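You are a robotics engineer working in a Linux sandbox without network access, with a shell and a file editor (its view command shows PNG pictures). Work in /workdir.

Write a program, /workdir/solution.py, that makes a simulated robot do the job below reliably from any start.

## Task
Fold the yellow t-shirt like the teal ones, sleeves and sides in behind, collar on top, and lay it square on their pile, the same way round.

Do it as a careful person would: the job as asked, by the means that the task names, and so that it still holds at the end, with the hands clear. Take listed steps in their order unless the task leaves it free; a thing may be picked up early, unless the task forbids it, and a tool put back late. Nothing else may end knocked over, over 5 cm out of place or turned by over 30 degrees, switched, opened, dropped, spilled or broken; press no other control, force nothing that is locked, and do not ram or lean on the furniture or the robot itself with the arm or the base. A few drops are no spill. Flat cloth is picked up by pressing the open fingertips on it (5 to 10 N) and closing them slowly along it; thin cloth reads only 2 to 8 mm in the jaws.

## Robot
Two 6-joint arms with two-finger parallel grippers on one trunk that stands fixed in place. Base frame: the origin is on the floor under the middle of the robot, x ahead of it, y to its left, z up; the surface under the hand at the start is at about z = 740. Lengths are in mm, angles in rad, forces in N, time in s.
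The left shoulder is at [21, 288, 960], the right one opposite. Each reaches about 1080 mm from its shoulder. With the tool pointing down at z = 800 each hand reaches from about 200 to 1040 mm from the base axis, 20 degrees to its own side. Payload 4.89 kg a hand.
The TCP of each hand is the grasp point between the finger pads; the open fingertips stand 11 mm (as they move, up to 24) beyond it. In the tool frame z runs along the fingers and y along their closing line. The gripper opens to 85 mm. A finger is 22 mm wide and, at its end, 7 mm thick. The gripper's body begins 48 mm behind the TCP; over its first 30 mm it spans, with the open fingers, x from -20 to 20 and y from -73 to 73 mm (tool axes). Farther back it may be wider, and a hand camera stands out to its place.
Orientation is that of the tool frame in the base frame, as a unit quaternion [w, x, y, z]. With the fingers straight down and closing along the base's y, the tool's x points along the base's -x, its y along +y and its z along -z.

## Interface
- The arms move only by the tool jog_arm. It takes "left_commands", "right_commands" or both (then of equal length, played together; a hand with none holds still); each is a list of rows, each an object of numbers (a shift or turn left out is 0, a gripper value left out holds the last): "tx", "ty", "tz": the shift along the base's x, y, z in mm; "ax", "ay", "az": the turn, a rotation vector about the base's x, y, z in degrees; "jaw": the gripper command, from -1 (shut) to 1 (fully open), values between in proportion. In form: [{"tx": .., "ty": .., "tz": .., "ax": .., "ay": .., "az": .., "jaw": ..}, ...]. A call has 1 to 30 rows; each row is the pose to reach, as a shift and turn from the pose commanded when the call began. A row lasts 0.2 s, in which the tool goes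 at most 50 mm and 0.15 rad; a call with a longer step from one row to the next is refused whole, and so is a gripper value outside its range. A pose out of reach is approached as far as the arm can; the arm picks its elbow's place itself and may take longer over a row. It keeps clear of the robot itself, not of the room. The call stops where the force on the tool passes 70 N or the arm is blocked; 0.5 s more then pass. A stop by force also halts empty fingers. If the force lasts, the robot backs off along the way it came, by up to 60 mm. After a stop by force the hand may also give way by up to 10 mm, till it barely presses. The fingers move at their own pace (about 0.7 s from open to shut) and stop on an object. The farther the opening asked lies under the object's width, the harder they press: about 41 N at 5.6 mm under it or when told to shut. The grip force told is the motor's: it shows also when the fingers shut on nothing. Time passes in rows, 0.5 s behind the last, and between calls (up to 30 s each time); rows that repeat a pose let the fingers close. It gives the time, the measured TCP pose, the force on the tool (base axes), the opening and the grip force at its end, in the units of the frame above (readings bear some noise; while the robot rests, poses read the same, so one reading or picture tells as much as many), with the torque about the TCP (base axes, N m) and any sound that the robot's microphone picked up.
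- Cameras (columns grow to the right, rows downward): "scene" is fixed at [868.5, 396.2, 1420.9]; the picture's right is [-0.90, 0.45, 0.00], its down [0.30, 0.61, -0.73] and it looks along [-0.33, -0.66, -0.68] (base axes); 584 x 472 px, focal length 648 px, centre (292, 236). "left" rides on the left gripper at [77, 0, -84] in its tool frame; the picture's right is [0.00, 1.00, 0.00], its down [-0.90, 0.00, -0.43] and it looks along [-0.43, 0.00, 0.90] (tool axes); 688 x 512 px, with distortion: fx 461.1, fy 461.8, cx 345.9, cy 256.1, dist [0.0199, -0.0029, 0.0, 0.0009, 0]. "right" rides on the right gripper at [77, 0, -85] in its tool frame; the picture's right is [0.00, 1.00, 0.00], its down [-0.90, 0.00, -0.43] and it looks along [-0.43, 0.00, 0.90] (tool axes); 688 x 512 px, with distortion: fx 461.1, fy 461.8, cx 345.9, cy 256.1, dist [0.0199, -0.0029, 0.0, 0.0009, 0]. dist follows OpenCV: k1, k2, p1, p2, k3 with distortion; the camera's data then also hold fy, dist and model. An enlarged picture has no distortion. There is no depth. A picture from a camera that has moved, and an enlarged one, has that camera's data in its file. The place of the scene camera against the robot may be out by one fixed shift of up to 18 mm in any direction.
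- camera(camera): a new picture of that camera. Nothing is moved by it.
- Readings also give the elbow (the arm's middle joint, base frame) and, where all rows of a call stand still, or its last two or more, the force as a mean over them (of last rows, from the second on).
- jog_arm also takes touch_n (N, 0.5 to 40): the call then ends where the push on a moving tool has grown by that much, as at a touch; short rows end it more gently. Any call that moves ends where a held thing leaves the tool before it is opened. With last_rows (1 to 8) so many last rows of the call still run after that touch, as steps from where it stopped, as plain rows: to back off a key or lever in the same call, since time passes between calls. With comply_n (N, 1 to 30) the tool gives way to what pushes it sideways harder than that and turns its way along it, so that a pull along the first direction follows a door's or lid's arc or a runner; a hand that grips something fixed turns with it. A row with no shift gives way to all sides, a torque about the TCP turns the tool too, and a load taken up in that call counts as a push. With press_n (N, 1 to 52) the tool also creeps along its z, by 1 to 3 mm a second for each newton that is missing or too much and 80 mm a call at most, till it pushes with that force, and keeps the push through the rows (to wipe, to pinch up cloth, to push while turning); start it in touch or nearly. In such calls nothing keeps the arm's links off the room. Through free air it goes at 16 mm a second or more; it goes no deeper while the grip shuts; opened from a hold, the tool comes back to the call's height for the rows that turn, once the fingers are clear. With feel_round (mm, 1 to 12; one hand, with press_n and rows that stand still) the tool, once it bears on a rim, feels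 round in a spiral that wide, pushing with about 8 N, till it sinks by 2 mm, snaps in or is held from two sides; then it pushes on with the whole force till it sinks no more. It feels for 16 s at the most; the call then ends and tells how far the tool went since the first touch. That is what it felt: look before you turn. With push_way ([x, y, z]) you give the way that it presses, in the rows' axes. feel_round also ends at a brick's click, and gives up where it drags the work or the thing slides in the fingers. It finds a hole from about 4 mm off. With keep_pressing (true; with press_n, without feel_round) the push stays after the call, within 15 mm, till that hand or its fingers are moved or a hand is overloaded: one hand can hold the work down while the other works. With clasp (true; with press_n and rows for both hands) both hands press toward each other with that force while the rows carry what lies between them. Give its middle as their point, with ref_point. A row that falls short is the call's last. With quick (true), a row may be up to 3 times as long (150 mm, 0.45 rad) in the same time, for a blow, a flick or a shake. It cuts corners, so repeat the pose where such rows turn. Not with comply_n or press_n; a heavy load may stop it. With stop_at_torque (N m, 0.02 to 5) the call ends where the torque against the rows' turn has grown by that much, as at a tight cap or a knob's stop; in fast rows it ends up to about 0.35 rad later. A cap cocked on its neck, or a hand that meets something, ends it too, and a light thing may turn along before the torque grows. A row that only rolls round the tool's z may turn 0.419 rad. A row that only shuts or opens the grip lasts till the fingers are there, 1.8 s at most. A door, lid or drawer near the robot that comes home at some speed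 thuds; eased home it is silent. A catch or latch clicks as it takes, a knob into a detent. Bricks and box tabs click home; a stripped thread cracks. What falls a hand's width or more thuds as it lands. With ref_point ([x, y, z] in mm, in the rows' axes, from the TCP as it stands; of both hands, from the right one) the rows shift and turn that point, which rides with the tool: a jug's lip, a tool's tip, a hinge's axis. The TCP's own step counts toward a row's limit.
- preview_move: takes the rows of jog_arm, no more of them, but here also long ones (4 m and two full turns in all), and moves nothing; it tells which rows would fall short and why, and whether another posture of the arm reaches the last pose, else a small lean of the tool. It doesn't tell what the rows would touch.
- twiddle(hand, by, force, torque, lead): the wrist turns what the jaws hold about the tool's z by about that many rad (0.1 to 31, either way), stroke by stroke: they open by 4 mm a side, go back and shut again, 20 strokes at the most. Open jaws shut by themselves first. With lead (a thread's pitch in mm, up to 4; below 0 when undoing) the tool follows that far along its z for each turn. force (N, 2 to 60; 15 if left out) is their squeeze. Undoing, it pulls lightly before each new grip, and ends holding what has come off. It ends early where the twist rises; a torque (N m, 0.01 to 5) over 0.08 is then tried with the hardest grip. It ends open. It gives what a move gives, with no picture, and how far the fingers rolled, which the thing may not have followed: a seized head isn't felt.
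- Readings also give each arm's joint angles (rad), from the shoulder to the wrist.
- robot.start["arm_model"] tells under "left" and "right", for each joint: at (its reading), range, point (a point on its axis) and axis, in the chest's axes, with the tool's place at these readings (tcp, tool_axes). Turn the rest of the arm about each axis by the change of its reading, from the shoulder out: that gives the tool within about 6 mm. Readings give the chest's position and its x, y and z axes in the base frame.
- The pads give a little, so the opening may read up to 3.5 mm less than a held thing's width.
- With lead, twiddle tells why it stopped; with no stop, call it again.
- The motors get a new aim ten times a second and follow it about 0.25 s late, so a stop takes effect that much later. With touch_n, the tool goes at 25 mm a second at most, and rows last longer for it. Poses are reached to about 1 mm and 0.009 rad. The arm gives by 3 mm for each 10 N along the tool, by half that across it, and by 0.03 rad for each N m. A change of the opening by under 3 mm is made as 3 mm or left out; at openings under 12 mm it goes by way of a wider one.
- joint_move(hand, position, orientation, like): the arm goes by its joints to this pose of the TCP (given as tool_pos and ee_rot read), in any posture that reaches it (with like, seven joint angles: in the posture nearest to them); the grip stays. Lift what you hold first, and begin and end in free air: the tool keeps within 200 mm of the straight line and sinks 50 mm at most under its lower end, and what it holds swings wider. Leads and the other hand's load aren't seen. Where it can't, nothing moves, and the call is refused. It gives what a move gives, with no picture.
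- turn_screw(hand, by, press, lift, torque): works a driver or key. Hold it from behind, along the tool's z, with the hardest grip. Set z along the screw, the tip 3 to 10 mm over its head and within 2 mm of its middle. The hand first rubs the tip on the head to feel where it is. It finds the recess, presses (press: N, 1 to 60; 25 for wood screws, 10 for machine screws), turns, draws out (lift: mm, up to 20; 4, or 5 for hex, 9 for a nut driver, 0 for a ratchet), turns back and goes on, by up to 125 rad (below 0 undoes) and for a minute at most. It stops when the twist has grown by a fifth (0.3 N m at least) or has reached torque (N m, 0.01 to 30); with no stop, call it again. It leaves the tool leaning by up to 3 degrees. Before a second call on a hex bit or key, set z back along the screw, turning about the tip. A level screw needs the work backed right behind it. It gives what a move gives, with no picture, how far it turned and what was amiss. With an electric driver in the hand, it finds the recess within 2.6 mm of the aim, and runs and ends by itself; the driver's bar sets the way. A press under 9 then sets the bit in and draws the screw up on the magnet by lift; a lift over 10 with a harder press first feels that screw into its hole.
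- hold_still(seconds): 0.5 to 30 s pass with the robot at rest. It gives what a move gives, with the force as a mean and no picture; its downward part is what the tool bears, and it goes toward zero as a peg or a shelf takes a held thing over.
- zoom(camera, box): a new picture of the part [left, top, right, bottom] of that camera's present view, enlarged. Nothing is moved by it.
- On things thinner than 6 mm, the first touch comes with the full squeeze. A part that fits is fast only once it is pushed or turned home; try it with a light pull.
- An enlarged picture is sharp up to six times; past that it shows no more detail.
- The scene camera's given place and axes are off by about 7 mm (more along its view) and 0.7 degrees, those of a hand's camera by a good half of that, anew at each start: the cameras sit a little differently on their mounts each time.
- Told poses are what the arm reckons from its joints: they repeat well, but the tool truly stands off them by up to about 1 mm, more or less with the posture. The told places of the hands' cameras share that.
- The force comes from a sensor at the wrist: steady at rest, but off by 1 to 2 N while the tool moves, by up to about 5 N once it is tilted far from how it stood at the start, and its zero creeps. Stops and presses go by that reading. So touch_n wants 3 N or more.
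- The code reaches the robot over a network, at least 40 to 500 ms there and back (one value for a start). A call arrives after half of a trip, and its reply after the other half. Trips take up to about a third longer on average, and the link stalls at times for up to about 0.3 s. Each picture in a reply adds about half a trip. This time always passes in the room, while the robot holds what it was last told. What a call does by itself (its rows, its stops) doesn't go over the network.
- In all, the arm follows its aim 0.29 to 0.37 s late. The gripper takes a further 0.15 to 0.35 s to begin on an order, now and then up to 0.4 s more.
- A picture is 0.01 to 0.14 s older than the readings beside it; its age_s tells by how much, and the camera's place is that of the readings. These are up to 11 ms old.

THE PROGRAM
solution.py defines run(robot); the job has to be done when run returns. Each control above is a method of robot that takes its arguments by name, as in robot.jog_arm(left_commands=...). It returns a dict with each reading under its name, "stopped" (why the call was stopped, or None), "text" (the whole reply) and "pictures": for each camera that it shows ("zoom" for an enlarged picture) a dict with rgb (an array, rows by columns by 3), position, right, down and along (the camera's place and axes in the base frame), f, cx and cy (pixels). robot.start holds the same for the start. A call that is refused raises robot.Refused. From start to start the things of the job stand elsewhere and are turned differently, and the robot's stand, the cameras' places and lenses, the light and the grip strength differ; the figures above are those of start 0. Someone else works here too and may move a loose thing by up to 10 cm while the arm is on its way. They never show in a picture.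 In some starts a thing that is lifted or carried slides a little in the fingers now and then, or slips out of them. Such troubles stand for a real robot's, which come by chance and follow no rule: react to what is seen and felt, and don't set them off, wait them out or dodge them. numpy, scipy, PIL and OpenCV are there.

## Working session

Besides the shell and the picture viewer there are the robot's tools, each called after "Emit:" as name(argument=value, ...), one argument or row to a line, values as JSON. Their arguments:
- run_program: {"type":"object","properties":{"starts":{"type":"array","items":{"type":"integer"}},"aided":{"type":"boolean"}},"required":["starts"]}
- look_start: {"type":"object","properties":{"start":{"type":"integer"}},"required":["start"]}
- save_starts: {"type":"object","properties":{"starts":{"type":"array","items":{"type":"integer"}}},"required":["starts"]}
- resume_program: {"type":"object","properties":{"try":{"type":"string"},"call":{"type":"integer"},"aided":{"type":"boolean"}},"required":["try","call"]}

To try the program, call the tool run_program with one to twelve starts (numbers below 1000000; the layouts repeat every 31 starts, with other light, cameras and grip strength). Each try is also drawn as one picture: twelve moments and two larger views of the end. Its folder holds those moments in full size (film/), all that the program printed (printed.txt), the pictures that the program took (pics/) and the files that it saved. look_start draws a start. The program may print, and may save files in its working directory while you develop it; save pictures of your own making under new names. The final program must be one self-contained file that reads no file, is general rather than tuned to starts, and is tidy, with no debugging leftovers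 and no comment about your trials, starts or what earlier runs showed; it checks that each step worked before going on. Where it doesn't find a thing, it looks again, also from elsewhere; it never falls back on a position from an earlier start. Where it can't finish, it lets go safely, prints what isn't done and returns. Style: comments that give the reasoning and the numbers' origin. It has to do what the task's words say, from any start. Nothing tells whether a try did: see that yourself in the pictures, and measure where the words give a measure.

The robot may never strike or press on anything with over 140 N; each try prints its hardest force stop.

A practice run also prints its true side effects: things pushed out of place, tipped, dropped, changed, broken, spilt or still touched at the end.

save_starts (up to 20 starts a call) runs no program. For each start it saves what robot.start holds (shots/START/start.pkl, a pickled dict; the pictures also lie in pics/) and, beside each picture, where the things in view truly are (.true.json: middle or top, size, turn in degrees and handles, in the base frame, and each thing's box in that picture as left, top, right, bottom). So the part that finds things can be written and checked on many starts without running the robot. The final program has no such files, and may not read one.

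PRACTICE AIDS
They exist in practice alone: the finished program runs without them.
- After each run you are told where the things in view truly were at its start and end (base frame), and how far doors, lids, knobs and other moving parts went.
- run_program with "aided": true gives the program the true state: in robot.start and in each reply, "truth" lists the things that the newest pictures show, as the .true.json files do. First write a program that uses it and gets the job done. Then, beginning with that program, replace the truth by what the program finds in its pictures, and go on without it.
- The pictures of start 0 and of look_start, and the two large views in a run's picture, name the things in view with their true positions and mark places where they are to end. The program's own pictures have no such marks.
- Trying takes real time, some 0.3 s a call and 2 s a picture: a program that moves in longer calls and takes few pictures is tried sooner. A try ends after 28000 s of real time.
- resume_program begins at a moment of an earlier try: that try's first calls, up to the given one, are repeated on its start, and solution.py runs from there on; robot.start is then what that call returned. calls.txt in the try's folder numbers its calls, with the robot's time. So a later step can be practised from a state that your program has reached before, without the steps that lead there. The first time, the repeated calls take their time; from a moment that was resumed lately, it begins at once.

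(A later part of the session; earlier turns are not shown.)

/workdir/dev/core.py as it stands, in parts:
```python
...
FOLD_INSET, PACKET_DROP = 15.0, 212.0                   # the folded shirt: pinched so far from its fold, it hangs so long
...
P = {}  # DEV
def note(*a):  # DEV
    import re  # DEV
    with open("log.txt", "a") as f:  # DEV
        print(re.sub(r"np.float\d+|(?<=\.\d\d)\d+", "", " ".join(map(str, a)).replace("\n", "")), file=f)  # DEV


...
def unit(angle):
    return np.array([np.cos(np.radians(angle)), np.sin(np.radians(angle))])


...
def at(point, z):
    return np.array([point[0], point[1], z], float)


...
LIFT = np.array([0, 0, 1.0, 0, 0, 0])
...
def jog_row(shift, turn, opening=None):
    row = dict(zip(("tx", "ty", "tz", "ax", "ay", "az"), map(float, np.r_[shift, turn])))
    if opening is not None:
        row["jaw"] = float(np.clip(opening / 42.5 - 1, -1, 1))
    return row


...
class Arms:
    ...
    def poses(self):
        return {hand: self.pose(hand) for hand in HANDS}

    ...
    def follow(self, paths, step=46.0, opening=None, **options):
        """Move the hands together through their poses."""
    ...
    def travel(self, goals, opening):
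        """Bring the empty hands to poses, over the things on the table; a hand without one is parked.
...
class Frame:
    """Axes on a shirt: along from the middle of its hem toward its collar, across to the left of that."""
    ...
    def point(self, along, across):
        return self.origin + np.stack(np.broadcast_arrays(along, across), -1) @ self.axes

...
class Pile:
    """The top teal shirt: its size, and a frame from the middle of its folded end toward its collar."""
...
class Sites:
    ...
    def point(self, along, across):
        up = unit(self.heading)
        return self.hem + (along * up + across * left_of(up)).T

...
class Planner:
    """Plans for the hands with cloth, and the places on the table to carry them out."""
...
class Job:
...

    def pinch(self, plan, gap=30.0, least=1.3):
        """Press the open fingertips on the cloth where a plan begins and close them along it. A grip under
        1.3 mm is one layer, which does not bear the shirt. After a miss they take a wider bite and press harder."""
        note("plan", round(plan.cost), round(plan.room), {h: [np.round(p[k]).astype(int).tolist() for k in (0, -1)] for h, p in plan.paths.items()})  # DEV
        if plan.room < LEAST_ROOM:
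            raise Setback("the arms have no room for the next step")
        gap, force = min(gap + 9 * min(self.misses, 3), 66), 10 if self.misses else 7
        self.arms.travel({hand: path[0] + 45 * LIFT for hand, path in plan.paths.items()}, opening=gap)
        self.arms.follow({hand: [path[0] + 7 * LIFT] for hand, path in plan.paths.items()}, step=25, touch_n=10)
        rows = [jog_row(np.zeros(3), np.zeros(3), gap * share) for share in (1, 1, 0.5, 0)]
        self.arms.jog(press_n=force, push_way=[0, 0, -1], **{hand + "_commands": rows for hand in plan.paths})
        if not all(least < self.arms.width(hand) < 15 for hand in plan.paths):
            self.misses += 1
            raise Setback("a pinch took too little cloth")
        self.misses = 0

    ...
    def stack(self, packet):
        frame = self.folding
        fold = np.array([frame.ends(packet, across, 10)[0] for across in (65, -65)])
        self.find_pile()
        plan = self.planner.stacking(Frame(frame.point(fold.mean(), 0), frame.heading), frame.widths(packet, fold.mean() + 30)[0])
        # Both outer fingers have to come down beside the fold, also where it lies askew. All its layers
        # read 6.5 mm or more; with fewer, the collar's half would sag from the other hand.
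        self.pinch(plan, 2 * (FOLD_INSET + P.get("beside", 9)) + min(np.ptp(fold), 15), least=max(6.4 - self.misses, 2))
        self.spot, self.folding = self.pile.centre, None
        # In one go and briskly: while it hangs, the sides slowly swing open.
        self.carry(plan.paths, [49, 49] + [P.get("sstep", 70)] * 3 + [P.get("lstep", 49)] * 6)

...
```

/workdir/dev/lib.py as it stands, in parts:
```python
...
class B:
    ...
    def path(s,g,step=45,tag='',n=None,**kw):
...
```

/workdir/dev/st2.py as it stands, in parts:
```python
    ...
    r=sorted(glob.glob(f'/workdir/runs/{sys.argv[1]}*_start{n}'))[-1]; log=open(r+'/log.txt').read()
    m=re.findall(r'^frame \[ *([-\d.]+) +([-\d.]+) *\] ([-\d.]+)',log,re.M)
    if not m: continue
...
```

```bash
cd /workdir && cat src/d_plan.py
```

```text
# ---------------------------------------------------------------- paths with cloth
# A track is one hand's way: a point, a height, a turn and a liked lean for each stop.
# A two-handed carry is a list of stations [x, y, z, line, span, trail]: the middle between the
# fingertips, the bearing from the right hand to the left (90 is side by side), their distance,
# and how far the fingers should lean toward the left of that line.

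SIDE = {"left": 1.0, "right": -1.0}
UPRIGHT = np.zeros(2)


def station(middle, z, line, span, trail=0.0):
    return np.r_[middle[:2], z, 90.0 + wrap(line - 90.0), span, trail]


def between(left, right, z=TABLE):
    return station((left + right) / 2, z, bearing(left - right), norm((left - right)[:2]))


def hand_point(place, hand):
    return place[:2] + SIDE[hand] * place[4] / 2 * unit(place[3])


def hem_station(frame, turn=-90, span=HEM_SPAN):
    """The pinches on a hem. With the usual turn, the right hand has the corner left of the heading."""
    return station(frame.point(INSET, 0), TABLE, frame.heading + turn, span)


def square_to(line, slack=0):
    """Yaws at which the jaws close at right angles to a line, and up to slack degrees off that, each
    with a cost: cloth that was pinched askew is laid down twisted."""
    thirds = range(-3, 4) if slack else [0]
    return [(line + slack * k / 3 + turn, 10 * k * k) for k in thirds for turn in (0, 180)]


def arc(start, end, way, height, count):
    """The track that turns a point of the cloth over like a page and lets go at a height. It is lower than
    a half circle, so that it does not drag the rest. Coming down, the fingers lean back along the cloth
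    (the bearing way), so that the pinched bit is laid down and not left standing."""
    radius = norm(end - start) / 2
    return [(start + (1 - np.cos(t)) / 2 * (end - start), TABLE + 0.82 * radius * np.sin(t) + height * t / np.pi,
             0, 42 * max(-np.cos(t), 0) ** 0.5 * unit(way)) for t in np.linspace(0, np.pi, count)]


def side_move(frame, side, along, across, half):
    """The start and end of a point that is mirrored in a fold at half from the shirt's middle."""
    return frame.point(along, side * across), frame.point(along, side * (2 * half - across))


def lay_from(raised, drop, end, way, lean=0.0):
    """Stations that bring cloth, hanging drop mm long, into line while it is clear of the pile, and
    lay it down at 45 degrees along the bearing way, to finish at the station end."""
    hang = station(end[:2] - (drop + 60) * unit(way), raised[2], *end[3:5])
    trail = -lean * unit(way) @ unit(end[3] + 90)
    slope = [(drop * k, drop * k * 0.88 + 3 * (1 - k), trail * max(0, 0.7 - k)) for k in (1, 0.8, 0.6, 0.4, 0.2)]
    return list(np.linspace(raised, hang, 2 + int(abs(hang[3] - raised[3]) / 30))) + [
        station(end[:2] - back * unit(way), TABLE + height, *end[3:5], tilt)
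        for back, height, tilt in [(drop + 50, drop + 20, 0)] + slope + [(25, 26, trail), (0, 14, trail)]]


def hang_and_lay(pinch, drop, end, way, lean=0.0):
    """Stations that lift cloth till it hangs, spread it (from the third station to the fourth) and lay it down."""
    rise = pinch + [0, 0, 0.45 * drop, 0, 0, 0]
    raised = station(0.7 * pinch[:2] + 0.3 * (end[:2] - (drop + 60) * unit(way)), TABLE + drop + 70,
                     0.75 * pinch[3] + 0.25 * end[3], pinch[4])
    return [pinch, rise, raised] + lay_from(np.r_[raised[:4], end[4], 0], drop, end, way, lean)


def strain(hand, points):
    """A quick guess at how awkward points on the table are: a hand stands upright from
    400 to 860 mm from its arm's base."""
    distance = norm(points - BASE[hand][:2])
    return np.maximum(distance - 860, 0) ** 2 / 200 + np.maximum(400 - distance, 0) ** 2 / 200


class Sites:
    """Candidate places for the shirt on the table: the middle of its hem and the bearing of its collar."""

    def __init__(self, table, headings):
        x, y, heading = np.meshgrid(np.arange(300, 1001, 20), np.arange(-700, 601, 20), headings)
        self.table, self.hem, self.heading = table, np.c_[x.ravel(), y.ravel()].astype(float), heading.ravel()

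    def point(self, along, across):
        up = unit(self.heading)
        return self.hem + (along * up + across * left_of(up)).T

    def crowding(self, outline, wanted):
        """Cost of an outline (one half of it, as along and across) coming nearer than wanted to anything."""
        rim = np.concatenate([np.linspace(a, b, 4) for a, b in zip(outline, outline[1:])])
        margin = np.min([self.table.margin(self.point(s, sign * v)) for s, v in rim for sign in (1, 0, -1)], 0)
        return np.maximum(wanted - margin, 0) ** 2 / 20 + 25 * np.maximum(-margin, 0)

    def best(self, cost, count, apart):
        """The cheapest places that differ from each other (a degree counts 3 mm), each as its cost and its frame."""
        picks = []
        for _ in range(count):
            k = cost.argmin()
            picks.append((cost[k], Frame(self.hem[k], self.heading[k])))
            cost = np.where(norm(self.hem - self.hem[k]) + 3 * np.abs(self.heading - self.heading[k]) > apart, cost, np.inf)
        return picks


class Planner:
    """Plans for the hands with cloth, and the places on the table to carry them out."""

    def __init__(self, space, table):
        self.space, self.table = space, table
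        self.benches = self.choose_benches()

    def yaw_options(self, hand, track, yaws):
        """The cost and the stops of a track that begins with a pinch, for the two best of its yaws."""
        options = []
        for yaw, askew in yaws:
            yaw = near_yaw(hand, track[0][0], yaw)
            stops = [stop(hand, point, z, yaw + turn, k == 0, liked) for k, (point, z, turn, liked) in enumerate(track)]
            poses = np.concatenate(stops)
            costs = 0.4 * norm(poses[:, 6:]) + 5 * np.maximum(15 - self.space.arm(hand, poses)[2], 0)
            costs = np.minimum.reduceat(costs, np.cumsum([0] + [len(s) for s in stops[:-1]]))
            options.append((askew + costs[0] + costs.sum(), askew, stops))
        options.sort(key=lambda option: option[0])
        # The runner-up has the camera on the other side, which may be what leaves room for the other hand.
        other = next(o for o in options if abs(wrap(o[2][0][0, 3] - options[0][2][0][0, 3])) > 90)
        return [options[0][1:], other[1:]]

    def tracks(self, tracks, yaws=None, begin=None):
        """Postures for hands that start with a pinch at one of the yaws, or in the poses begin.
        A hand without a track is parked."""
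        options = {hand: [(0, [fixed(PARK[hand])] * max(map(len, tracks.values())))] for hand in HANDS}
        for hand, track in tracks.items():
            # Cloth that is to come down at the pile is let go above it.
            track = track[:1] + [(point, max(z, PILE_TOP + 20) if self.space.pile.covers(point, 35) else z, *rest)
                                 for point, z, *rest in track[1:]]
            if begin is None:
                options[hand] = self.yaw_options(hand, track, yaws)
            else:
                options[hand] = [(0, [fixed(begin[hand])] + [stop(hand, point, z, begin[hand][3] + turn, False, liked)
                                                             for point, z, turn, liked in track[1:]])]
        plans = []
        for (left_cost, left), (right_cost, right) in itertools.product(*options.values()):
            cost, room, paths = self.space.postures(left, right)
            plans.append(Plan(cost + left_cost + right_cost, room, {hand: paths[hand] for hand in tracks}))
        return cheapest(plans)

    def carry(self, stations, yaws=None, begin=None):
        """The hands turn with their line, so that the cloth is not wrung."""
        return self.tracks({hand: [(hand_point(s, hand), s[2], s[3] - stations[0][3], s[5] * unit(s[3] + 90))
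                                   for s in stations] for hand in HANDS}, yaws, begin)

    def fold(self, moves, way, height, slack, count=9):
        """Turn one point over, or two together; each move is a start and an end."""
        plans = []
        for hands in itertools.permutations(HANDS, len(moves)):
            tracks = {hand: arc(start, end, way, height, count) for hand, (start, end) in zip(hands, moves)}
            if len(moves) == 1 or abs(wrap(bearing(tracks["left"][0][0] - tracks["right"][0][0]) - 90)) < 130:
                plans.append(self.tracks(tracks, square_to(way + 90, slack)))
        return cheapest(plans)

    def stacking(self, frame, width):
        """Lift the packet by its fold, which lies at the origin of frame, and lay it on the pile, collar end
        first. The hands leave in the direction of its collar and arrive from that of the pile's, so it turns over."""
        pile, span, drop = self.space.pile, width - 2 * P.get("inside", 22), PACKET_DROP

        def over_pile(back, height, trail=0.0):
            # Let go 3 mm short, the fold comes to rest on the pile's end.
            return station(pile.frame.point(FOLD_INSET + back + P.get("shift", 3), 0), PILE_TOP + height, pile.frame.heading + 90, span, -trail)

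        def over_packet(along, height, trail=0.0):
            return station(frame.point(FOLD_INSET + along, 0), TABLE + height, frame.heading - 90, span, trail)

        # Leaning toward the collar, the lower finger gets under the rounded fold and takes all its layers.
        tilt, trail = P.get("tilt", 24), P.get("trail", 30)
        lift = [over_packet(0, 17, tilt), over_packet(0.15 * drop, 0.45 * drop, tilt / 2), over_packet(0.25 * drop, drop + 10)]
        carry = np.linspace(lift[-1], over_pile(drop + 22, drop + 15), 4)[1:]
        carry[:2, 2] = PILE_TOP + drop + 25
        # A short halt lets the packet stop swinging before its end touches down.
        lay = [carry[-1], carry[-1], over_pile(drop - 10, drop - 28), over_pile(0.6 * drop, 0.62 * drop, trail / 2),
               over_pile(0.25 * drop, 0.3 * drop + 12, trail), over_pile(0, 22, trail)]
        return self.carry([*lift, *carry, *lay], square_to(lift[0][3]))

    def fetch(self, point, z):
        """With one hand, lift the shirt clear by a point and trail it out slantwise across the bench."""
        plans, bench = [], self.benches[0][1]
        for hand in HANDS:
            start, end = bench.point(360, SIDE[hand] * 170), bench.point(20, -SIDE[hand] * 120)
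            track = [(point, z), (point, z + 220), ((point + start) / 2, TABLE + 540), (start, TABLE + 500),
                     ((start + end) / 2, TABLE + 230), (end, TABLE + 18)]
            plans.append(self.tracks({hand: [(*place, 0, UPRIGHT) for place in track]}, square_to(arm_bearing(hand, point), 75)))
        return cheapest(plans)

    def folding_effort(self, frame):
        """What it costs the arms to fold a shirt that lies in this frame and to bring it to the pile."""
        plans = [self.fold([side_move(frame, side, 24, 140, 88), side_move(frame, side, 315, 215, 93)],
                           frame.heading + 90 * side, 20, 60, 5) for side in (1, -1)]
        plans.append(self.fold([(frame.point(INSET, v), frame.point(LENGTH - 40, v)) for v in (65, -65)],
                               frame.heading + 180, 26, 30, 5))
        plans.append(self.stacking(Frame(frame.point(LENGTH - 220, 0), frame.heading), 175))
        note("effort", frame.origin, frame.heading, [(round(p.cost), round(p.room)) for p in plans])  # DEV
        return sum(plan.cost for plan in plans)

    def choose_benches(self):
        """A few good places to lay the shirt for folding, each as its cost and its frame. It is to lie face down
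        with the collar toward the robot: turning it over then brings the collar to the far side, as on the pile."""
        sites = Sites(self.table, np.arange(90, 271, 10))
        cost = sites.crowding([(0, 0), (0, 160), (250, 165), (LENGTH - 30, 170), (LENGTH + 10, 70), (LENGTH + 10, 0)], 45)
        cost += sites.crowding([(260, 215), (330, 240), (385, 175)], 30)
        for hand in HANDS:
            cost += strain(hand, sites.point(INSET, -SIDE[hand] * HEM_SPAN / 2))
            cost += strain(hand, sites.point(LENGTH - 40, -SIDE[hand] * 65))
        for side in (1, -1):
            corner, cuff = sites.point(24, side * 140), sites.point(315, side * 215)
            cost += np.minimum(strain("left", corner) + strain("right", cuff), strain("left", cuff) + strain("right", corner))
        rated = []
        for guess, frame in sites.best(cost + 0.6 * np.abs(sites.heading - 180), 12, 80):
            if not rated or guess < cheapest(rated)[0] + 20:
                rated.append((guess + 0.5 * self.folding_effort(frame), frame))
        note("benches", *[(round(c), f.origin, f.heading) for c, f in sorted(rated, key=lambda entry: entry[0])[:4]])  # DEV
        return sorted(rated, key=lambda entry: entry[0])[:4]

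    def claim_bench(self, frame):
        """Whether a shirt in this frame lies on one of the benches. That bench then counts as dearer,
        so that another gets its turn if the folding has to be done again."""
        apart = [norm(frame.origin - bench.origin) + 3 * abs(wrap(frame.heading - bench.heading)) for _, bench in self.benches]
        if min(apart) > 90:
            return False
        cost, bench = self.benches.pop(np.argmin(apart))
        self.benches = sorted(self.benches + [(cost + 50, bench)], key=lambda entry: entry[0])
        return True

    def benching(self, pinch, span):
        """The plan, the end station and the way of the best laying by the hem on one of the benches."""
        options = []
        for cost, bench in self.benches:
            end, way = hem_station(bench, span=span), bench.heading + 180
            if not options or cost < cheapest(options)[0]:
                plan = self.carry(hang_and_lay(pinch, HEM_DROP, end, way, P.get("laytrail", 20)), square_to(pinch[3], 30))
                options.append((cost + 0.5 * plan.cost, plan, end, way))
        return cheapest(options)[1:]

    def swap_ends(self, pinch, span, drop, by_hem):
        """Where to lay the shirt so that its hem runs toward the robot and either hand can take either corner,
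        which leaves free which side is down afterward. Gives a few costs, end stations and ways of laying."""
        sites = Sites(self.table, np.r_[np.arange(-140, -39, 10), np.arange(40, 141, 10)])
        cost = sites.crowding([(-15, 0), (-15, 160), (150, 160)], 45)
        cost += sites.crowding([(150, 160), (drop - 40, 165), (drop + 30, CUFF_SPAN / 2), (drop + 30, 0)], 15)
        cost += sum(strain(hand, sites.point(INSET, side * HEM_SPAN / 2)) for hand in HANDS for side in (1, -1))
        bisector = np.mean([np.degrees(np.arctan2(*(sites.hem - BASE[hand][:2]).T[::-1])) for hand in HANDS], 0)
        cost += (np.abs(wrap(sites.heading - bisector)) - 90) ** 2 / 20
        first, last = (drop + 50, INSET) if by_hem else (-40, drop + 10)
        ends = []
        for turn in (90, -90):
            line = 90 + wrap(sites.heading + turn - 90)
            extra = np.maximum(np.abs(line - 90) - 110, 0) * 20 + np.abs(line - pinch[3]) * 0.05
            for hand, along in itertools.product(HANDS, (first, last)):
                extra += 0.3 * strain(hand, sites.point(along, SIDE[hand] * np.sign(turn) * span / 2))
            for guess, frame in sites.best(cost + extra, 8, 55):
                for grip in (hem_station(frame, 90), hem_station(frame, -90)):
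                    guess += self.carry([grip], square_to(grip[3])).cost
                ends.append((guess, station(frame.point(last, 0), TABLE, frame.heading + turn, span), frame.heading + 180 * by_hem))
        return sorted(ends, key=lambda entry: entry[0])[:4]

    def swap(self, pinch, span, drop, by_hem):
        """The plan, the end station and the way of the best such laying."""
        options = []
        for guess, end, way in self.swap_ends(pinch, span, drop, by_hem):
            plan = self.carry(hang_and_lay(pinch, drop, end, way), square_to(pinch[3], 30 if by_hem else 75))
            options.append((guess + 0.3 * plan.cost, plan, end, way))
        return cheapest(options)[1:]
```

```bash
cd /workdir && ls runs | tail -14 && d=$(ls -d runs/023*367*) && grep -v "hem?\|effort\|^body" $d/log.txt | cut -c1-230 | head -150
```

```text
022_start338
022_start339
023_start343
023_start345
023_start346
023_start348
023_start352
023_start354
023_start358
023_start360
023_start364
023_start365
023_start367
023_start369
{'steps': 11, 'once': 1}
   jog 2.9 l [ 470  379 1191    0  -22    0] F[0.6, -0.3, -1.3] w85.2 r [ 470 -380 1191    0  -22    0] F[1.1, 2.1, 0.9] w85.2 
   jog 6.5 l [ 713  420 1199    0  -11    0] F[0.6, 0.9, -0.2] w85.2 r [ 714 -420 1200    0  -11    0] F[0.5, 1.1, -0.2] w85.2 
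   jog 10.0 l [ 674  160 1200    0  -10    0] F[0.9, 0.6, -0.5] w85.2 r [ 674 -161 1200    0  -11    0] F[1.6, 0.4, 0.7] w85.2 
   jog 13.2 l [ 450  160 1190    0  -22    0] F[1.3, 0.6, -0.7] w85.2 r [ 450 -160 1191    0  -22    0] F[1.8, 1.3, 0.6] w85.2 
benches (426, array([860., 100.]), 240.0) (490, array([840., 160.]), 250.0) (532, array([900.,  60.]), 230.0)
   jog 29.1 l [ 710  209 1206  -18   -5    1] F[0.1, 0.8, 0.5] w85.2 r [ 490 -599 1030  -20    0    0] F[0.6, 0.6, -0.2] w85.2 
shirt [802. 178.] 28158 True
OPEN [array([906.65, 158.72 ]), array([702.35, 215.61])]
plan 164 -5 {'left': [[907, 159, 740, -41, 0, 0], [666, 157, 802, 115, 0, 0]], 'right': [[702, 216, 740, -16, 8, -2], [1006, -129, 754, 140, 28, 0]]}
   jog 52.0 l [907 158 785 -40   0   0] F[0.6, 1.0, -0.5] w29.7 r [702 215 785 -16   8  -2] F[0.4, -0.4, -0.1] w30.0 
   jog 54.4 l [907 158 747 -41   0   0] F[0.6, 0.4, 0.7] w30.0 r [703 215 747 -16   8  -2] F[-0.2, 0.1, 0.1] w30.0 
   jog 61.6 l [907 158 745 -41   0   0] F[0.4, -0.8, 6.7] w3.9 r [703 215 743 -16   8  -2] F[-0.8, -1.2, 6.9] w4.5 
   jog 63.9 l [873 127 987 -21   7   0] F[-0.2, 0.6, -0.9] w3.3 r [675 114 984   4   7   0] F[0.3, 0.5, -0.1] w3.9  ('left hand out of reach, approached as far as the arm can', 'row 7 (row 7: the arm would meet the other arm; shor
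SETBACK a move fell short: out of reach
   jog 66.1 l [874 127 815 -21   7   0] F[0.1, 0.8, 0.1] w3.3 r [675 115 815   4   7   0] F[0.5, -0.4, -0.9] w3.9 
   jog 67.6 l [874 127 815 -21   7   0] F[0.2, 0.6, 0.3] w23.1 r [675 114 815   4   7   0] F[0.7, -0.6, -0.7] w24.0 
way 0 -8
   jog 69.0 l [869 127 874 -21   7   0] F[0.3, 0.3, 0.1] w23.1 r [669 115 875   4   7   0] F[0.6, -0.1, -0.1] w24.0 
preview left hand would fall short: row 2 (row 2: the arm would meet the other arm; short by 198.0 mm and 0.22 rad; another posture of the arm reaches the la
preview left hand would fall short: row 2, 3, 4, 5 (row 2: the arm would meet the other arm; short by 206.0 mm and 0.24 rad; another posture of the arm reach
way 2 -8
   jog 76.7 l [ 544  533 1012   14    1    0] F[0.4, 0.3, 0.0] w85.2 r [ 490 -600 1030  -20    0    0] F[1.2, 1.1, 0.6] w85.2 
   jog 80.5 l [ 489  600 1030   20    0    0] F[0.5, -0.3, -0.4] w85.2 r [ 651 -143 1206   25   -4   -2] F[0.5, 0.6, 0.3] w85.2 
   jog 84.8 l [ 666  199 1214  -20    1    0] F[0.8, 1.9, -0.1] w85.2 r [ 490 -600 1030  -20    0    0] F[0.5, 0.5, -1.4] w85.2 
shirt [809. 144.] 38523 True
OPEN [array([681.48,  73.38]), array([930.63, 186.16])]
plan 79 16 {'left': [[931, 186, 740, -156, 0, 0], [666, 157, 802, -40, 0, 0]], 'right': [[681, 73, 740, 24, 0, 0], [1006, -129, 754, 140, 28, 0]]}
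way 6 8
   jog 108.1 l [ 931  186  785 -155    0    0] F[0.2, 1.0, 0.5] w30.0 r [682  74 785  24   0   0] F[0.2, 0.2, -0.5] w30.3 
   jog 110.5 l [ 931  186  748 -156    0    0] F[-0.8, 0.5, 1.8] w30.0 r [681  73 747  24   0   0] F[1.0, 0.3, -0.6] w30.3 
   jog 117.7 l [ 931  186  746 -156    0    0] F[0.5, 0.2, 7.0] w6.0 r [681  74 745  24   0   0] F[0.3, 1.2, 7.1] w5.1 
   jog 120.7 l [ 828  123 1102 -127   14    0] F[-0.7, 1.4, -0.5] w3.9 r [ 665  -97 1102   53    0    0] F[-0.2, 0.4, -0.5] w3.9 
   jog 125.0 l [ 874  185 1101 -127   14    0] F[-1.2, -0.2, -0.4] w3.9 r [ 619 -159 1101   53    0    0] F[1.4, 1.8, -0.1] w3.3 stopped in row 6 (left hand): the force on the tool changed by as much as was asked; the commanded po
stretch 274.03 427.97
   jog 132.2 l [668 122 803 -40   0   0] F[0.5, -0.2, -0.4] w3.6 r [ 972 -133  766  140   20   20] F[-0.1, 0.4, -1.4] w2.7 
   jog 133.4 l [684 142 803 -40   0   0] F[-0.1, 0.3, -1.0] w3.6 r [ 987 -113  754  140   20   20] F[-0.3, 0.0, -1.2] w2.7 
   jog 135.0 l [684 142 803 -40   0   0] F[0.0, 0.7, -0.9] w23.7 r [ 987 -114  754  140   20   20] F[-0.9, -0.3, -1.3] w22.8 
   jog 136.5 l [684 142 862 -40   0   0] F[0.8, 0.8, 0.0] w23.7 r [ 973 -129  814  140   20   20] F[-0.7, -0.5, -0.9] w22.8 
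held True
   jog 141.6 l [ 490  600 1031   20    0    0] F[0.4, -0.2, -0.2] w85.2 r [ 651 -142 1207   25   -4   -2] F[0.2, 1.0, -0.9] w85.2 
shirt [723. -37.] 87282 True
SPREAD [ 633. -101.  740.  127.  237.    0.] face up True
plan 117 22 {'left': [[562, -6, 740, -53, -5, 6], [739, 149, 754, -30, -10, -17]], 'right': [[704, -196, 740, 127, 0, 0], [963, 20, 754, 150, 42, 0]]}
   jog 149.2 l [563  -7 785 -53  -5   6] F[0.1, 0.9, 0.8] w30.0 r [ 704 -196  785  127    0    0] F[-0.3, -0.1, -0.4] w30.0 
   jog 151.5 l [563  -6 747 -53  -5   6] F[-0.3, 0.3, 0.6] w30.0 r [ 704 -196  747  127    0    0] F[0.1, -0.4, -0.2] w30.0 
   jog 158.9 l [563  -7 744 -53  -5   7] F[-1.8, 2.2, 8.9] w3.9 r [ 704 -197  743  127    1    0] F[1.0, 1.3, 6.2] w2.7 
   jog 165.8 l [645 -16 906 -30  -2  -4] F[2.8, -0.6, -0.2] w3.6 r [ 867 -144  905  150   -1   -1] F[-1.4, 1.1, -0.3] w2.7 
   jog 168.2 l [739 150 750 -30 -10 -17] F[3.4, -0.9, 0.6] w3.6 r [962  21 753 150  42   0] F[-4.3, -1.5, 2.5] w2.4 
   jog 170.7 l [739 150 751 -30 -10 -17] F[2.1, 0.1, -0.5] w23.7 r [961  21 755 150  42   0] F[-1.6, -1.0, 1.5] w22.5 
   jog 172.5 l [747 163 811 -30 -10 -17] F[1.6, 1.0, -0.7] w23.7 r [932  21 811 150  42   0] F[-1.6, -1.2, -1.1] w22.8 
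held True
   jog 178.1 l [ 490  599 1029   20    0    0] F[0.0, 0.2, -0.6] w85.2 r [ 666 -127 1206   26   -4   -2] F[0.7, 0.7, -0.2] w84.9 
shirt [757. -68.] 121262 True
sleeves [(234.87), (171.03)]
frame [847.07  95.30] 238.01
FOLD [ -6. 396.] [[155.0, 154.0, 153.0, 153.0, 152.0, 151.0, 150.0, 196.0, 207.0, 233.0, 231.0, 199.0, 172.0], [157.0, 157.0, 155.0, 153.0, 151.0, 149.0, 148.0, 164.0, 171.0, 170.0, 160.0, 152.0, 136.0]]
plan 111 20 {'left': [[953, 1, 740, 18, 30, 10], [862, 58, 760, 18, 36, -22]], 'right': [[879, -253, 740, 58, 0, 0], [678, -128, 760, 58, 36, -22]]}
   jog 185.7 l [954   1 785  18  30  10] F[-2.2, 1.1, 0.9] w30.3 r [ 879 -254  785   58    0    0] F[0.3, 0.1, 0.1] w30.0 
   jog 188.1 l [952   1 749  18  31  10] F[-1.3, 0.8, 3.3] w30.3 r [ 879 -253  747   58    0    0] F[0.1, 0.5, -0.2] w30.0 
   jog 195.5 l [953   1 749  18  31  10] F[-1.9, 1.8, 7.3] w2.1 r [ 880 -253  743   58    0    0] F[0.8, 1.4, 7.3] w4.5 
   jog 200.8 l [861  58 756  18  35 -22] F[1.8, 1.6, 0.5] w1.5 r [ 677 -128  756   58   35  -22] F[-2.2, -2.3, -0.2] w2.1 
   jog 202.2 l [861  58 757  18  35 -22] F[1.8, 1.6, 0.4] w21.6 r [ 677 -128  756   58   35  -22] F[-2.2, -2.4, -0.1] w21.9 
   jog 203.7 l [836  74 816  18  35 -22] F[2.0, 1.4, -1.1] w21.6 r [ 652 -112  815   58   35  -22] F[-2.1, -1.3, -0.8] w21.9 
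held True
   jog 208.3 l [ 490  599 1031   20    0    0] F[0.3, 0.4, 0.3] w84.9 r [ 705 -151 1207   58   -2   -4] F[0.4, 0.5, -0.4] w85.2 
shirt [725. -44.] 90620 True
FOLD [-16. 390.] [[89.0, 88.0, 89.0, 88.0, 87.0, 87.0, 87.0, 87.0, 87.0, 87.0, 88.0, 89.0, 91.0], [152.0, 154.0, 152.0, 151.0, 149.0, 147.0, 148.0, 163.0, 173.0, 174.0, 169.0, 154.0, 141.0]]
plan 39 24 {'left': [[721, 146, 740, -122, 0, 0], [802, 95, 760, -122, -10, 10]], 'right': [[576, -49, 740, -122, 0, 0], [679, -113, 760, -122, -36, 22]]}
   jog 217.7 l [ 722  146  785 -122    0    0] F[0.8, 0.9, 0.7] w30.0 r [ 576  -49  785 -122    0    0] F[0.4, 0.5, -0.4] w29.7 
   jog 220.0 l [ 721  146  747 -122    0    0] F[0.1, 0.6, 0.5] w30.0 r [ 576  -49  747 -122    0    0] F[0.1, -0.5, 0.6] w29.7 
   jog 227.3 l [ 722  145  744 -122    1    0] F[-0.5, -0.7, 7.4] w6.9 r [ 577  -49  745 -122    0    0] F[1.4, -1.1, 7.8] w4.5 
   jog 231.1 l [ 800   96  757 -122  -10   10] F[-0.3, 0.8, 1.6] w4.5 r [ 678 -113  756 -122  -36   22] F[1.9, 2.5, 0.3] w3.9 
   jog 232.6 l [ 800   96  756 -122  -10   10] F[0.4, 0.8, 0.1] w24.3 r [ 678 -113  757 -122  -36   22] F[1.2, 2.7, 1.3] w24.0 
   jog 234.0 l [ 808   88  817 -122  -10   10] F[0.2, 0.8, 0.1] w24.3 r [ 704 -129  816 -122  -36   22] F[3.0, 2.3, -0.7] w24.0 
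held True
   jog 241.2 l [ 746   52 1188   78   -6  -28] F[1.7, 1.3, -1.8] w85.2 r [ 490 -600 1030  -20    0    0] F[0.5, 0.6, -0.5] w85.2 
   jog 242.2 l [ 746   52 1189   78   -6  -28] F[1.6, 1.1, -1.6] w85.2 r [ 490 -600 1030  -20    0    0] F[0.7, 0.5, -0.4] w85.2 
shirt [747. -69.] 68482 True
FOLD [ -4. 395.] [[91.0, 91.0, 92.0, 92.0, 91.0, 92.0, 91.0, 92.0, 91.0, 92.0, 93.0, 95.0, 97.0], [91.0, 91.0, 91.0, 91.0, 91.0, 89.0, 88.0, 87.0, 87.0, 86.0, 84.0, 88.0, 90.0]]
plan 105 15 {'right': [[893, 39, 740, 149, 21, -12], [748, -204, 766, 149, 22, 36]], 'left': [[785, 117, 740, -31, 21, -12], [628, -145, 766, -31, 20, 20]]}
way 6 11
   jog 252.0 l [786 117 785 -30  21 -12] F[0.4, 0.9, 1.0] w36.0 r [893  39 785 150  21 -12] F[-1.3, -1.1, -1.3] w36.3 
   jog 254.3 l [784 117 749 -31  21 -12] F[0.7, 1.6, 3.8] w36.0 r [893  39 748 149  20 -13] F[-0.9, -0.9, 2.3] w36.9 
   jog 258.2 l [785 116 749 -31  21 -12] F[0.3, 1.8, 6.8] w7.5 r [893  39 748 149  21 -12] F[-2.4, -2.6, 6.6] w6.0 
   jog 264.0 l [ 628 -145  763  -31   19   20] F[-0.9, 1.1, 1.1] w6.9 r [ 747 -204  762  149   21   36] F[-0.3, 0.8, -0.5] w5.7 
   jog 265.5 l [ 628 -145  763  -31   19   20] F[-1.0, 1.1, 0.6] w26.7 r [ 748 -204  762  149   21   36] F[0.2, 0.6, -0.4] w25.5 
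   jog 267.1 l [ 613 -160  823  -31   19   20] F[-0.9, 0.7, 0.3] w26.7 r [ 732 -229  821  149   21   36] F[0.3, -0.3, -1.4] w25.5 
held True
   jog 272.4 l [ 490  600 1030   20    0    0] F[0.8, 0.5, 0.1] w84.9 r [ 698 -152 1207   59   -2   -4] F[-0.5, -0.2, 0.3] w84.9 
shirt [ 703. -134.] 35293 True
FOLD [173. 380.] [[94.0, 94.0, 93.0, 91.0, 89.0, 87.0, 88.0, 87.0, 88.0, 87.0, 87.0, 86.0, 87.0], [100.0, 98.0, 97.0, 97.0, 96.0, 96.0, 95.0, 94.0, 97.0, 100.0, 102.0, 102.0, 102.0]]
   jog 276.9 l [ 569   98 1111  -32  -19   12] F[0.4, 0.6, -1.0] w84.9 r [ 489 -601 1030  -20    0    0] F[0.4, -0.1, -0.5] w84.9 
pile [530.57 125.98] 33.24 218.01 179.16
plan 43 19 {'left': [[684, -25, 757, -34, -7, -24], [413, 139, 804, -57, 25, 16]], 'right': [[809, -108, 757, 146, -7, -24], [496, 13, 804, 123, 25, 16]]}
way 6 21
   jog 285.5 l [684 -24 802 -34  -7 -25] F[2.3, 1.0, -0.4] w50.7 r [ 809 -108  802  146   -7  -25] F[-0.9, -0.2, -0.1] w50.7 
   jog 287.9 l [684 -25 764 -33  -7 -24] F[2.1, 1.2, -1.1] w50.7 r [ 808 -108  764  146   -7  -25] F[-1.2, 0.1, 1.1] w50.7 
   jog 296.2 l [684 -26 747 -34  -6 -25] F[1.8, -0.1, 6.6] w8.4 r [ 809 -107  746  146   -6  -24] F[0.1, 1.9, 7.1] w3.9 
SETBACK a pinch took too little cloth
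   jog 297.2 l [684 -26 747 -34  -6 -25] F[2.1, 0.3, 6.6] w8.4 r [ 809 -107  746  146   -6  -24] F[0.0, 1.8, 7.1] w3.9 
   jog 299.9 l [684 -25 749 -34  -6 -25] F[2.6, 1.5, 0.8] w27.9 r [ 809 -107  748  146   -6  -24] F[-0.4, -0.7, 1.8] w23.7 
   jog 301.4 l [688  -6 803 -34  -7 -24] F[2.2, 0.6, -0.7] w28.5 r [813 -89 803 146  -6 -24] F[-0.3, 0.0, -0.3] w24.0 
way 6 9
   jog 306.0 l [ 490  600 1031   20    0    0] F[0.5, 1.0, 0.0] w85.2 r [ 677 -172 1200   56   -6   -8] F[-0.2, 0.7, 0.1] w85.2 
shirt [ 703. -133.] 36843 True
FOLD [170. 381.] [[97.0, 94.0, 92.0, 92.0, 92.0, 92.0, 93.0, 94.0, 94.0, 94.0, 94.0, 94.0, 95.0], [93.0, 97.0, 96.0, 93.0, 93.0, 91.0, 91.0, 92.0, 92.0, 95.0, 98.0, 98.0, 97.0]]
   jog 310.4 l [ 570  101 1110  -32  -19   12] F[-0.4, 0.9, -0.4] w85.2 r [ 490 -600 1030  -20    0    0] F[0.2, 0.5, -0.6] w85.2 
pile [529.97  125.82] 32.86 218.00 179.42
plan 47 18 {'left': [[688, -21, 757, -34, -7, -24], [414, 138, 804, -57, 25, 16]], 'right': [[810, -104, 757, 146, -7, -24], [493, 15, 804, 123, 25, 16]]}
way 6 17
   jog 318.8 l [689 -20 801 -34  -7 -24] F[1.6, 1.2, -0.3] w59.1 r [ 811 -103  801  146   -7  -24] F[-0.3, -0.4, -0.1] w59.1 
   jog 321.1 l [688 -22 765 -34  -7 -24] F[2.3, 1.0, 0.3] w59.1 r [ 810 -104  765  146   -6  -24] F[0.1, 0.3, 1.4] w58.8 
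   jog 325.4 l [689 -22 749 -34  -7 -25] F[0.6, 1.8, 9.1] w5.1 r [ 811 -104  747  146   -6  -24] F[-0.3, -0.2, 8.8] w3.3 
SETBACK a pinch took too little cloth
   jog 326.4 l [689 -22 749 -34  -7 -25] F[0.5, 1.7, 8.9] w5.1 r [ 811 -104  747  146   -6  -24] F[-0.1, -0.2, 8.9] w3.3 
   jog 329.2 l [688 -21 751 -34  -7 -25] F[2.7, 1.2, -0.6] w24.9 r [ 811 -104  749  146   -6  -24] F[-0.6, 0.3, 0.5] w23.1 
way 1 12
   jog 330.7 l [691 -12 805 -34  -7 -24] F[1.9, 1.2, -0.5] w24.9 r [812 -95 802 146  -6 -24] F[0.0, -0.3, -0.1] w23.1 
way 6 13
   jog 335.3 l [ 489  600 1030   20    0    0] F[0.7, 0.2, 0.0] w85.2 r [ 678 -172 1200   56   -6   -8] F[-0.3, -0.6, -0.6] w85.2 
shirt [ 704. -131.] 37447 True
FOLD [165. 380.] [[96.0, 93.0, 92.0, 92.0, 92.0, 92.0, 92.0, 94.0, 94.0, 95.0, 94.0, 94.0, 97.0], [93.0, 95.0, 95.0, 93.0, 93.0, 93.0, 93.0, 95.0, 95.0, 97.0, 99.0, 99.0, 98.0]]
   jog 339.5 l [ 570  101 1111  -32  -19   12] F[1.1, 0.8, -0.4] w85.2 r [ 489 -600 1030  -20    0    0] F[0.3, 0.6, -0.5] w85.2 
pile [529.96 126.14] 32.83 218.08 179.56
plan 53 21 {'left': [[693, -18, 757, -35, -7, -24], [415, 137, 804, -57, 25, 16]], 'right': [[810, -100, 757, 145, -7, -24], [492, 17, 804, 123, 25, 16]]}
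way 6 14
   jog 347.8 l [694 -19 802 -35  -7 -24] F[2.6, 1.0, -1.1] w66.0 r [ 810 -100  802  145   -7  -24] F[-0.9, 0.2, 0.1] w66.0 
   jog 350.1 l [693 -18 765 -35  -7 -24] F[1.9, 1.5, -0.1] w66.0 r [ 809 -101  764  145   -7  -24] F[0.4, 0.3, 1.0] w66.0 
   jog 354.6 l [693 -19 747 -35  -7 -25] F[0.0, 1.2, 9.2] w3.9 r [ 810 -101  745  145   -7  -24] F[-0.3, -1.0, 8.9] w2.7 
SETBACK a pinch took too little cloth
   jog 355.6 l [693 -19 747 -35  -7 -25] F[0.2, 1.1, 9.2] w3.9 r [ 810 -100  745  145   -7  -24] F[-0.5, -1.0, 9.2] w2.7 
   jog 358.4 l [693 -18 750 -35  -7 -25] F[2.4, 1.4, -0.5] w24.0 r [ 810 -100  747  145   -7  -24] F[-0.5, 0.1, 3.0] w22.8 
way 1 7
   jog 359.8 l [695  -9 802 -35  -7 -25] F[2.5, 0.8, -0.8] w24.0 r [812 -92 801 145  -7 -24] F[0.2, -0.5, 0.2] w22.8 
way 6 7
   jog 364.4 l [ 490  599 1031   20    0    0] F[0.8, 0.7, 0.6] w85.2 r [ 678 -169 1200   55   -6   -9] F[0.5, 0.5, 0.0] w85.2 
shirt [ 703. -131.] 37479 True
FOLD [165. 382.] [[96.0, 92.0, 92.0, 93.0, 91.0, 92.0, 93.0, 95.0, 95.0, 95.0, 95.0, 95.0, 97.0], [92.0, 93.0, 94.0, 93.0, 92.0, 93.0, 94.0, 95.0, 97.0, 98.0, 100.0, 99.0, 98.0]]
   jog 368.7 l [ 570  101 1111  -32  -19   12] F[-0.4, 1.2, -0.5] w85.2 r [ 490 -600 1029  -20    0    0] F[0.5, 1.1, -0.6] w85.2 
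pile [529.58  125.96] 32.84 217.94 179.55
plan 52 21 {'left': [[695, -19, 757, -36, -8, -24], [415, 135, 804, -57, 25, 16]], 'right': [[808, -101, 757, 144, -8, -24], [491, 18, 804, 123, 25, 16]]}
way 6 14
   jog 377.1 l [696 -18 802 -36  -8 -24] F[1.7, 1.1, -0.6] w66.0 r [ 808 -101  802  144   -8  -24] F[0.0, -0.1, -0.7] w66.3 
   jog 379.5 l [695 -19 764 -36  -8 -24] F[1.9, 1.1, 0.0] w66.0 r [ 809 -101  764  144   -7  -24] F[0.0, 0.3, 1.0] w66.3 
   jog 383.7 l [695 -19 747 -36  -7 -24] F[1.0, 2.5, 10.8] w3.9 r [ 808 -101  746  144   -7  -24] F[-1.3, -0.5, 8.7] w2.7 
SETBACK a pinch took too little cloth
   jog 384.8 l [695 -19 747 -36  -7 -24] F[1.0, 2.1, 10.4] w3.9 r [ 808 -101  746  144   -7  -24] F[-1.3, -0.3, 8.9] w2.7 
   jog 387.7 l [695 -19 748 -36  -7 -24] F[2.6, 2.0, 0.1] w24.0 r [ 808 -101  748  144   -8  -24] F[-0.9, -0.8, 1.7] w22.5 
way 1 9
```

```bash
cd /workdir && cat dev/mk.sh dev/build.sh dev/sum.py; ls dev; tail -30 solution.py; d=$(ls -d runs/023*367*); ls $d; grep -n "" $d/calls.txt | sed -n '60,90p' | cut -c1-160
```

```text
# mk.sh 'VARIANTS dict' : dev solution with parameters per start (int key) or per run prefix (str key)
cd /workdir; sh dev/build.sh; cp dev/core.py solution.py
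cat >> solution.py <<X


def run(robot):
    import os, re, traceback
    prefix, n = re.search(r'(\d+)_start(\d+)', os.getcwd()).groups()
    V = $1
    P.update(V.get('all', {})); P.update(V.get(int(n), {})); P.update(V.get(prefix, {}))
    note(P)
    try:
        Job(robot).run()
    except Exception:
        note(traceback.format_exc().replace('\n', ' | '))
X
cd /workdir; cat src/[a-z]_*.py > dev/core.py
import glob,re,numpy as np,os,sys
for g in sys.argv[1].split():
 for r in sorted(glob.glob('/workdir/runs/'+g)):
    L=open(r+'/log.txt').read().split('\n'); out=[]
    for l in L:
        k=l.split(' ')[0]
        if k=='OPEN': out.append('O')
        if k=='FETCH': out.append('FETCH')
        if k=='SPREAD': out.append('S^' if 'True' in l else 'Sv')
        if k=='swap': out.append('swap')
        if k=='preview': out.append('p')
        if k=='stretch': out.append('%.0f'%float(l.split()[2]))
        if l=='held False': out.append('SLIP')
        if k=='SETBACK': out.append('<'+l[8:34]+'>')
        if k=='Traceback': out.append(l[-300:])
        if k=='FAULTS': out.append(re.sub(r"its |the pile's|'",'',l[7:].split(']')[0])+']')
        if k=='FOLD':
            m=re.match(r'FOLD \[ *([-\d.]+) +([-\d.]+) *\] (.*)',l); b,t=float(m[1]),float(m[2]); e=np.array(eval(m[3].replace('nan','np.nan')))
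            if t-b>370:
                if e.max(1).min()>140: out.append(f'\n      flat {b:.0f}..{t:.0f}')
                elif e.max()>140: out.append(f'one {e[0,1]:.0f},{e[0,-3]:.0f}/{e[1,1]:.0f}')
                else: out.append(f'strip {b:.0f}..{t:.0f} {e[0,1]:.0f},{e[0,-3]:.0f}/{e[1,1]:.0f},{e[1,-3]:.0f}')
                top=t
            else: out.append(f'pack fold@{top-b:.0f} len {t-b:.0f} w{e.sum(0).mean():.0f}')
        if k=='RESULT':
            m=re.match(r'RESULT \[ *([-\d.]+) +([-\d.]+) *\] (\[\[.*?\]\])',l); e=np.array(eval(m[3])); b,t=float(m[1]),float(m[2])
            out.append(f'=> {b:.0f}..{t:.0f} len {t-b:.0f} w {e.sum(0)[1]:.0f}-{e.sum(0).max():.0f} mid {(e[0]-e[1])[1]/2:.0f},{(e[0]-e[1])[-2]/2:.0f} col '+re.search(r'collar (\S+)',l)[1])
    print(os.path.basename(r)[1:].replace('_start',' '),*out)
__pycache__
bt.py
build.sh
cal.py
core.py
data.py
dry.py
fake.py
fit.py
flt.py
grip.py
lib.py
loc.py
maps.pkl
maps.py
mk.sh
ov.py
plantest.py
res.py
res2.py
seq.py
seq2.py
sheet.py
st2.py
stages.py
sum.py
tail.py
two.py
                shirt = self.find_shirt()
                if self.ground(shirt.centre) > TABLE:
                    undone = self.pile.faults(shirt, spare=0.15 if step < self.STEPS / 3 else 0)
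                    note("FAULTS", undone, self.robot.camera(camera="scene").get("truth"))  # DEV
                    if P.pop("redo", 0): undone = ["test"]  # DEV
                    elif P.get("once"): break  # DEV
                    # Taking it off again is only worth it with enough steps left to fold it anew.
                    if not undone or step > self.STEPS * 2 / 3:
                        break
                    undone = ["the shirt is not on the pile"]
                    self.fetch(shirt)
                else:
                    self.advance(shirt)
            except (Setback, self.robot.Refused) as setback:
                print("Setback:", setback)
                note("SETBACK", setback)  # DEV
                self.let_go()
        return undone


def run(robot):
    import os, re, traceback
    prefix, n = re.search(r'(\d+)_start(\d+)', os.getcwd()).groups()
    V = {'all':dict(steps=11,once=1), 345:dict(tilt=30), 369:dict(tilt=30), 352:dict(tilt=30), 354:dict(tilt=30), 358:dict(tilt=18), 343:dict(tilt=18)}
    P.update(V.get('all', {})); P.update(V.get(int(n), {})); P.update(V.get(prefix, {}))
    note(P)
    try:
        Job(robot).run()
    except Exception:
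        note(traceback.format_exc().replace('\n', ' | '))
calls.txt
film
film.png
log.txt
pics
printed.txt
solution.py
60:60 172.5 s jog_arm
61:61 172.8 s preview_move
62:62 178.1 s jog_arm
63:63 178.2 s camera
64:64 179.9 s preview_move
65:65 185.7 s jog_arm
66:66 188.1 s jog_arm
67:67 195.5 s jog_arm
68:68 200.8 s jog_arm
69:69 202.2 s jog_arm
70:70 202.5 s preview_move
71:71 203.7 s jog_arm
72:72 204.0 s preview_move
73:73 208.3 s jog_arm
74:74 208.5 s camera
75:75 210.0 s preview_move
76:76 217.7 s jog_arm
77:77 220.0 s jog_arm
78:78 227.3 s jog_arm
79:79 231.1 s jog_arm
80:80 232.6 s jog_arm
81:81 232.8 s preview_move
82:82 234.0 s jog_arm
83:83 234.3 s preview_move
84:84 241.2 s jog_arm
85:85 242.2 s jog_arm
86:86 242.4 s camera
87:87 245.1 s preview_move
88:88 252.0 s jog_arm
89:89 254.3 s jog_arm
90:90 258.2 s jog_arm
```

```bash
cd /workdir && python - <<'E'
import re
p='src/e_job.py'; s=open(p).read()
s=s.replace('''    def pinch(self, plan, gap=30.0, least=1.3):''','''    def pinch(self, plan, gap=30.0, least=1.3, slide=np.zeros(3)):''')
s=s.replace('''        self.arms.travel({hand: path[0] + 45 * LIFT for hand, path in plan.paths.items()}, opening=gap)
        self.arms.follow({hand: [path[0] + 7 * LIFT] for hand, path in plan.paths.items()}, step=25, touch_n=10)
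        rows = [jog_row(np.zeros(3), np.zeros(3), gap * share) for share in (1, 1, 0.5, 0)]
''','''        poses = {hand: path[0] - np.r_[slide, 0, 0, 0] for hand, path in plan.paths.items()}
        self.arms.travel({hand: pose + 45 * LIFT for hand, pose in poses.items()}, opening=gap)
        self.arms.follow({hand: [pose + 7 * LIFT] for hand, pose in poses.items()}, step=25, touch_n=10)
        stages = [(0, 1), (0, 1)] + [(0.5, 1), (1, 1), (1, 1)] * bool(slide.any()) + [(1, 0.5), (1, 0)]
        rows = [jog_row(way * slide, np.zeros(3), gap * share) for way, share in stages]
''')
s=s.replace('''        self.pinch(plan, 2 * (FOLD_INSET + P.get("beside", 9)) + min(np.ptp(fold), 15), least=max(6.4 - self.misses, 2))''',
'''        slide = P.get("slide", 0)
        self.pinch(plan, 2 * (P.get("inset", FOLD_INSET) - slide + P.get("beside", 9)) + min(np.ptp(fold), 15), least=max(P.get("least", 6.4) - self.misses, 2), slide=at(slide * frame.axes[0], 0))''')
open(p,'w').write(s)
p='src/d_plan.py'; s=open(p).read()
s=s.replace('''        pile, span, drop = self.space.pile, width - 2 * P.get("inside", 22), PACKET_DROP
''','''        FOLD_INSET = P.get("inset", 15)
        pile, span, drop = self.space.pile, width - 2 * P.get("inside", 22), PACKET_DROP - P.get("ddrop", 0.7) * (FOLD_INSET - 15)
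''')
open(p,'w').write(s)
E
cat > dev/mkr.sh <<'X0'
# mkr.sh 'VARIANTS' : dev solution that resumes at the packet (frames and piles from the logs)
cd /workdir; sh dev/build.sh; cp dev/core.py solution.py
ST=$(python - <<'E'
import glob,re
out={}
for r in sorted(glob.glob('/workdir/runs/02[23]_*')):
    t=open(r+'/log.txt').read()
    f=re.search(r'frame \[ *([-\d.]+) +([-\d.]+) *\] ([-\d.]+)',t); p=re.search(r'\npile \[ *([-\d.]+) +([-\d.]+) *\] ([-\d.]+)',t)
    if f and p: out[int(r.split('start')[1])]=[float(v) for v in f.groups()+p.groups()]
print(out)
E
)
cat >> solution.py <<X


def run(robot):
    import os, re, traceback, types
    prefix, n = re.search(r'(\d+)_start(\d+)', os.getcwd()).groups()
    V = $1
    P.update(V.get('all', {})); P.update(V.get(int(n), {})); P.update(V.get(prefix, {}))
    note(P)
    x, y, h, px, py, ph = $ST[int(n)]
    try:
        job = Job(robot)
        pile = job.space.pile = Pile.__new__(Pile)
        pile.length, pile.width, pile.centre = 217., 179., np.array([px, py])
        pile.frame = Frame(pile.centre - 108.5 * unit(ph), ph)
        job.planner = Planner.__new__(Planner); job.planner.space = job.space
        job.planner.table = types.SimpleNamespace(outdated=lambda view: False)
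        job.folding = Frame([x, y], h); job.spot = job.folding.point(290, 0)
        job.run()
    except Exception:
        note(traceback.format_exc().replace('\n', ' | '))
X
X0
for n in 367 346 360 365; do d=$(ls -d runs/023*$n*); echo $n; t=$(grep -n "^FOLD" $d/log.txt | awk -F'[][]' '{split($2,a," "); if (a[2]-a[1]<300) {print $1; exit}}' | cut -d: -f1); c=$(head -$t $d/log.txt | grep "jog" | tail -1 | awk '{print $2}'); grep " $c s" $d/calls.txt; done
```

```text
367
96 272.4 s jog_arm
346
80 264.6 s jog_arm
360
122 353.0 s jog_arm
365
82 215.2 s jog_arm
83 215.2 s camera
```

```bash
cd /workdir && sh dev/mkr.sh "{'all':dict(steps=2,once=1,least=1.5,shift=6), '024':dict(tilt=36,inset=22,slide=10), '025':dict(tilt=24,inset=22,slide=8), '026':dict(tilt=36), '027':dict(tilt=36,inset=22,slide=10)}" && python -c "import solution"
```

```text
(no output)
```

Emit:
resume_program(
  try="023_start367",
  call=96,
  aided=true,
)

```text
start 367: the program ran to its end; ended at 314 s after 19 calls; force stops 0; side effects: none; picture: runs/024_start367/film.png
truly, at the start (base frame, mm): yellow t-shirt middle [811.0, 177.0, 772.0], its own corners (two of the hem, then the upper outer ends) [[866.0, 234.0, 741.0], [818.0, 179.0, 741.0], [708.0, 215.0, 741.0], [904.0, 158.0, 741.0]], the middle of its top edge [734.0, 136.0, 745.0], 20% lying open; folded teal t-shirt middle [537.0, 125.0, 771.0], turned -57.0 degrees; folded teal t-shirt middle [544.0, 125.0, 750.0], turned -59.0 degrees
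truly, at the end (base frame, mm): yellow t-shirt middle [519.0, 122.0, 800.0], its own corners (two of the hem, then the upper outer ends) [[594.0, 222.0, 783.0], [639.0, 101.0, 792.0], [517.0, 144.0, 801.0], [501.0, 152.0, 793.0]], the middle of its top edge [617.0, 173.0, 796.0], 27% lying open; folded teal t-shirt middle [537.0, 125.0, 771.0], turned -57.0 degrees; folded teal t-shirt middle [544.0, 125.0, 750.0], turned -59.0 degrees
```

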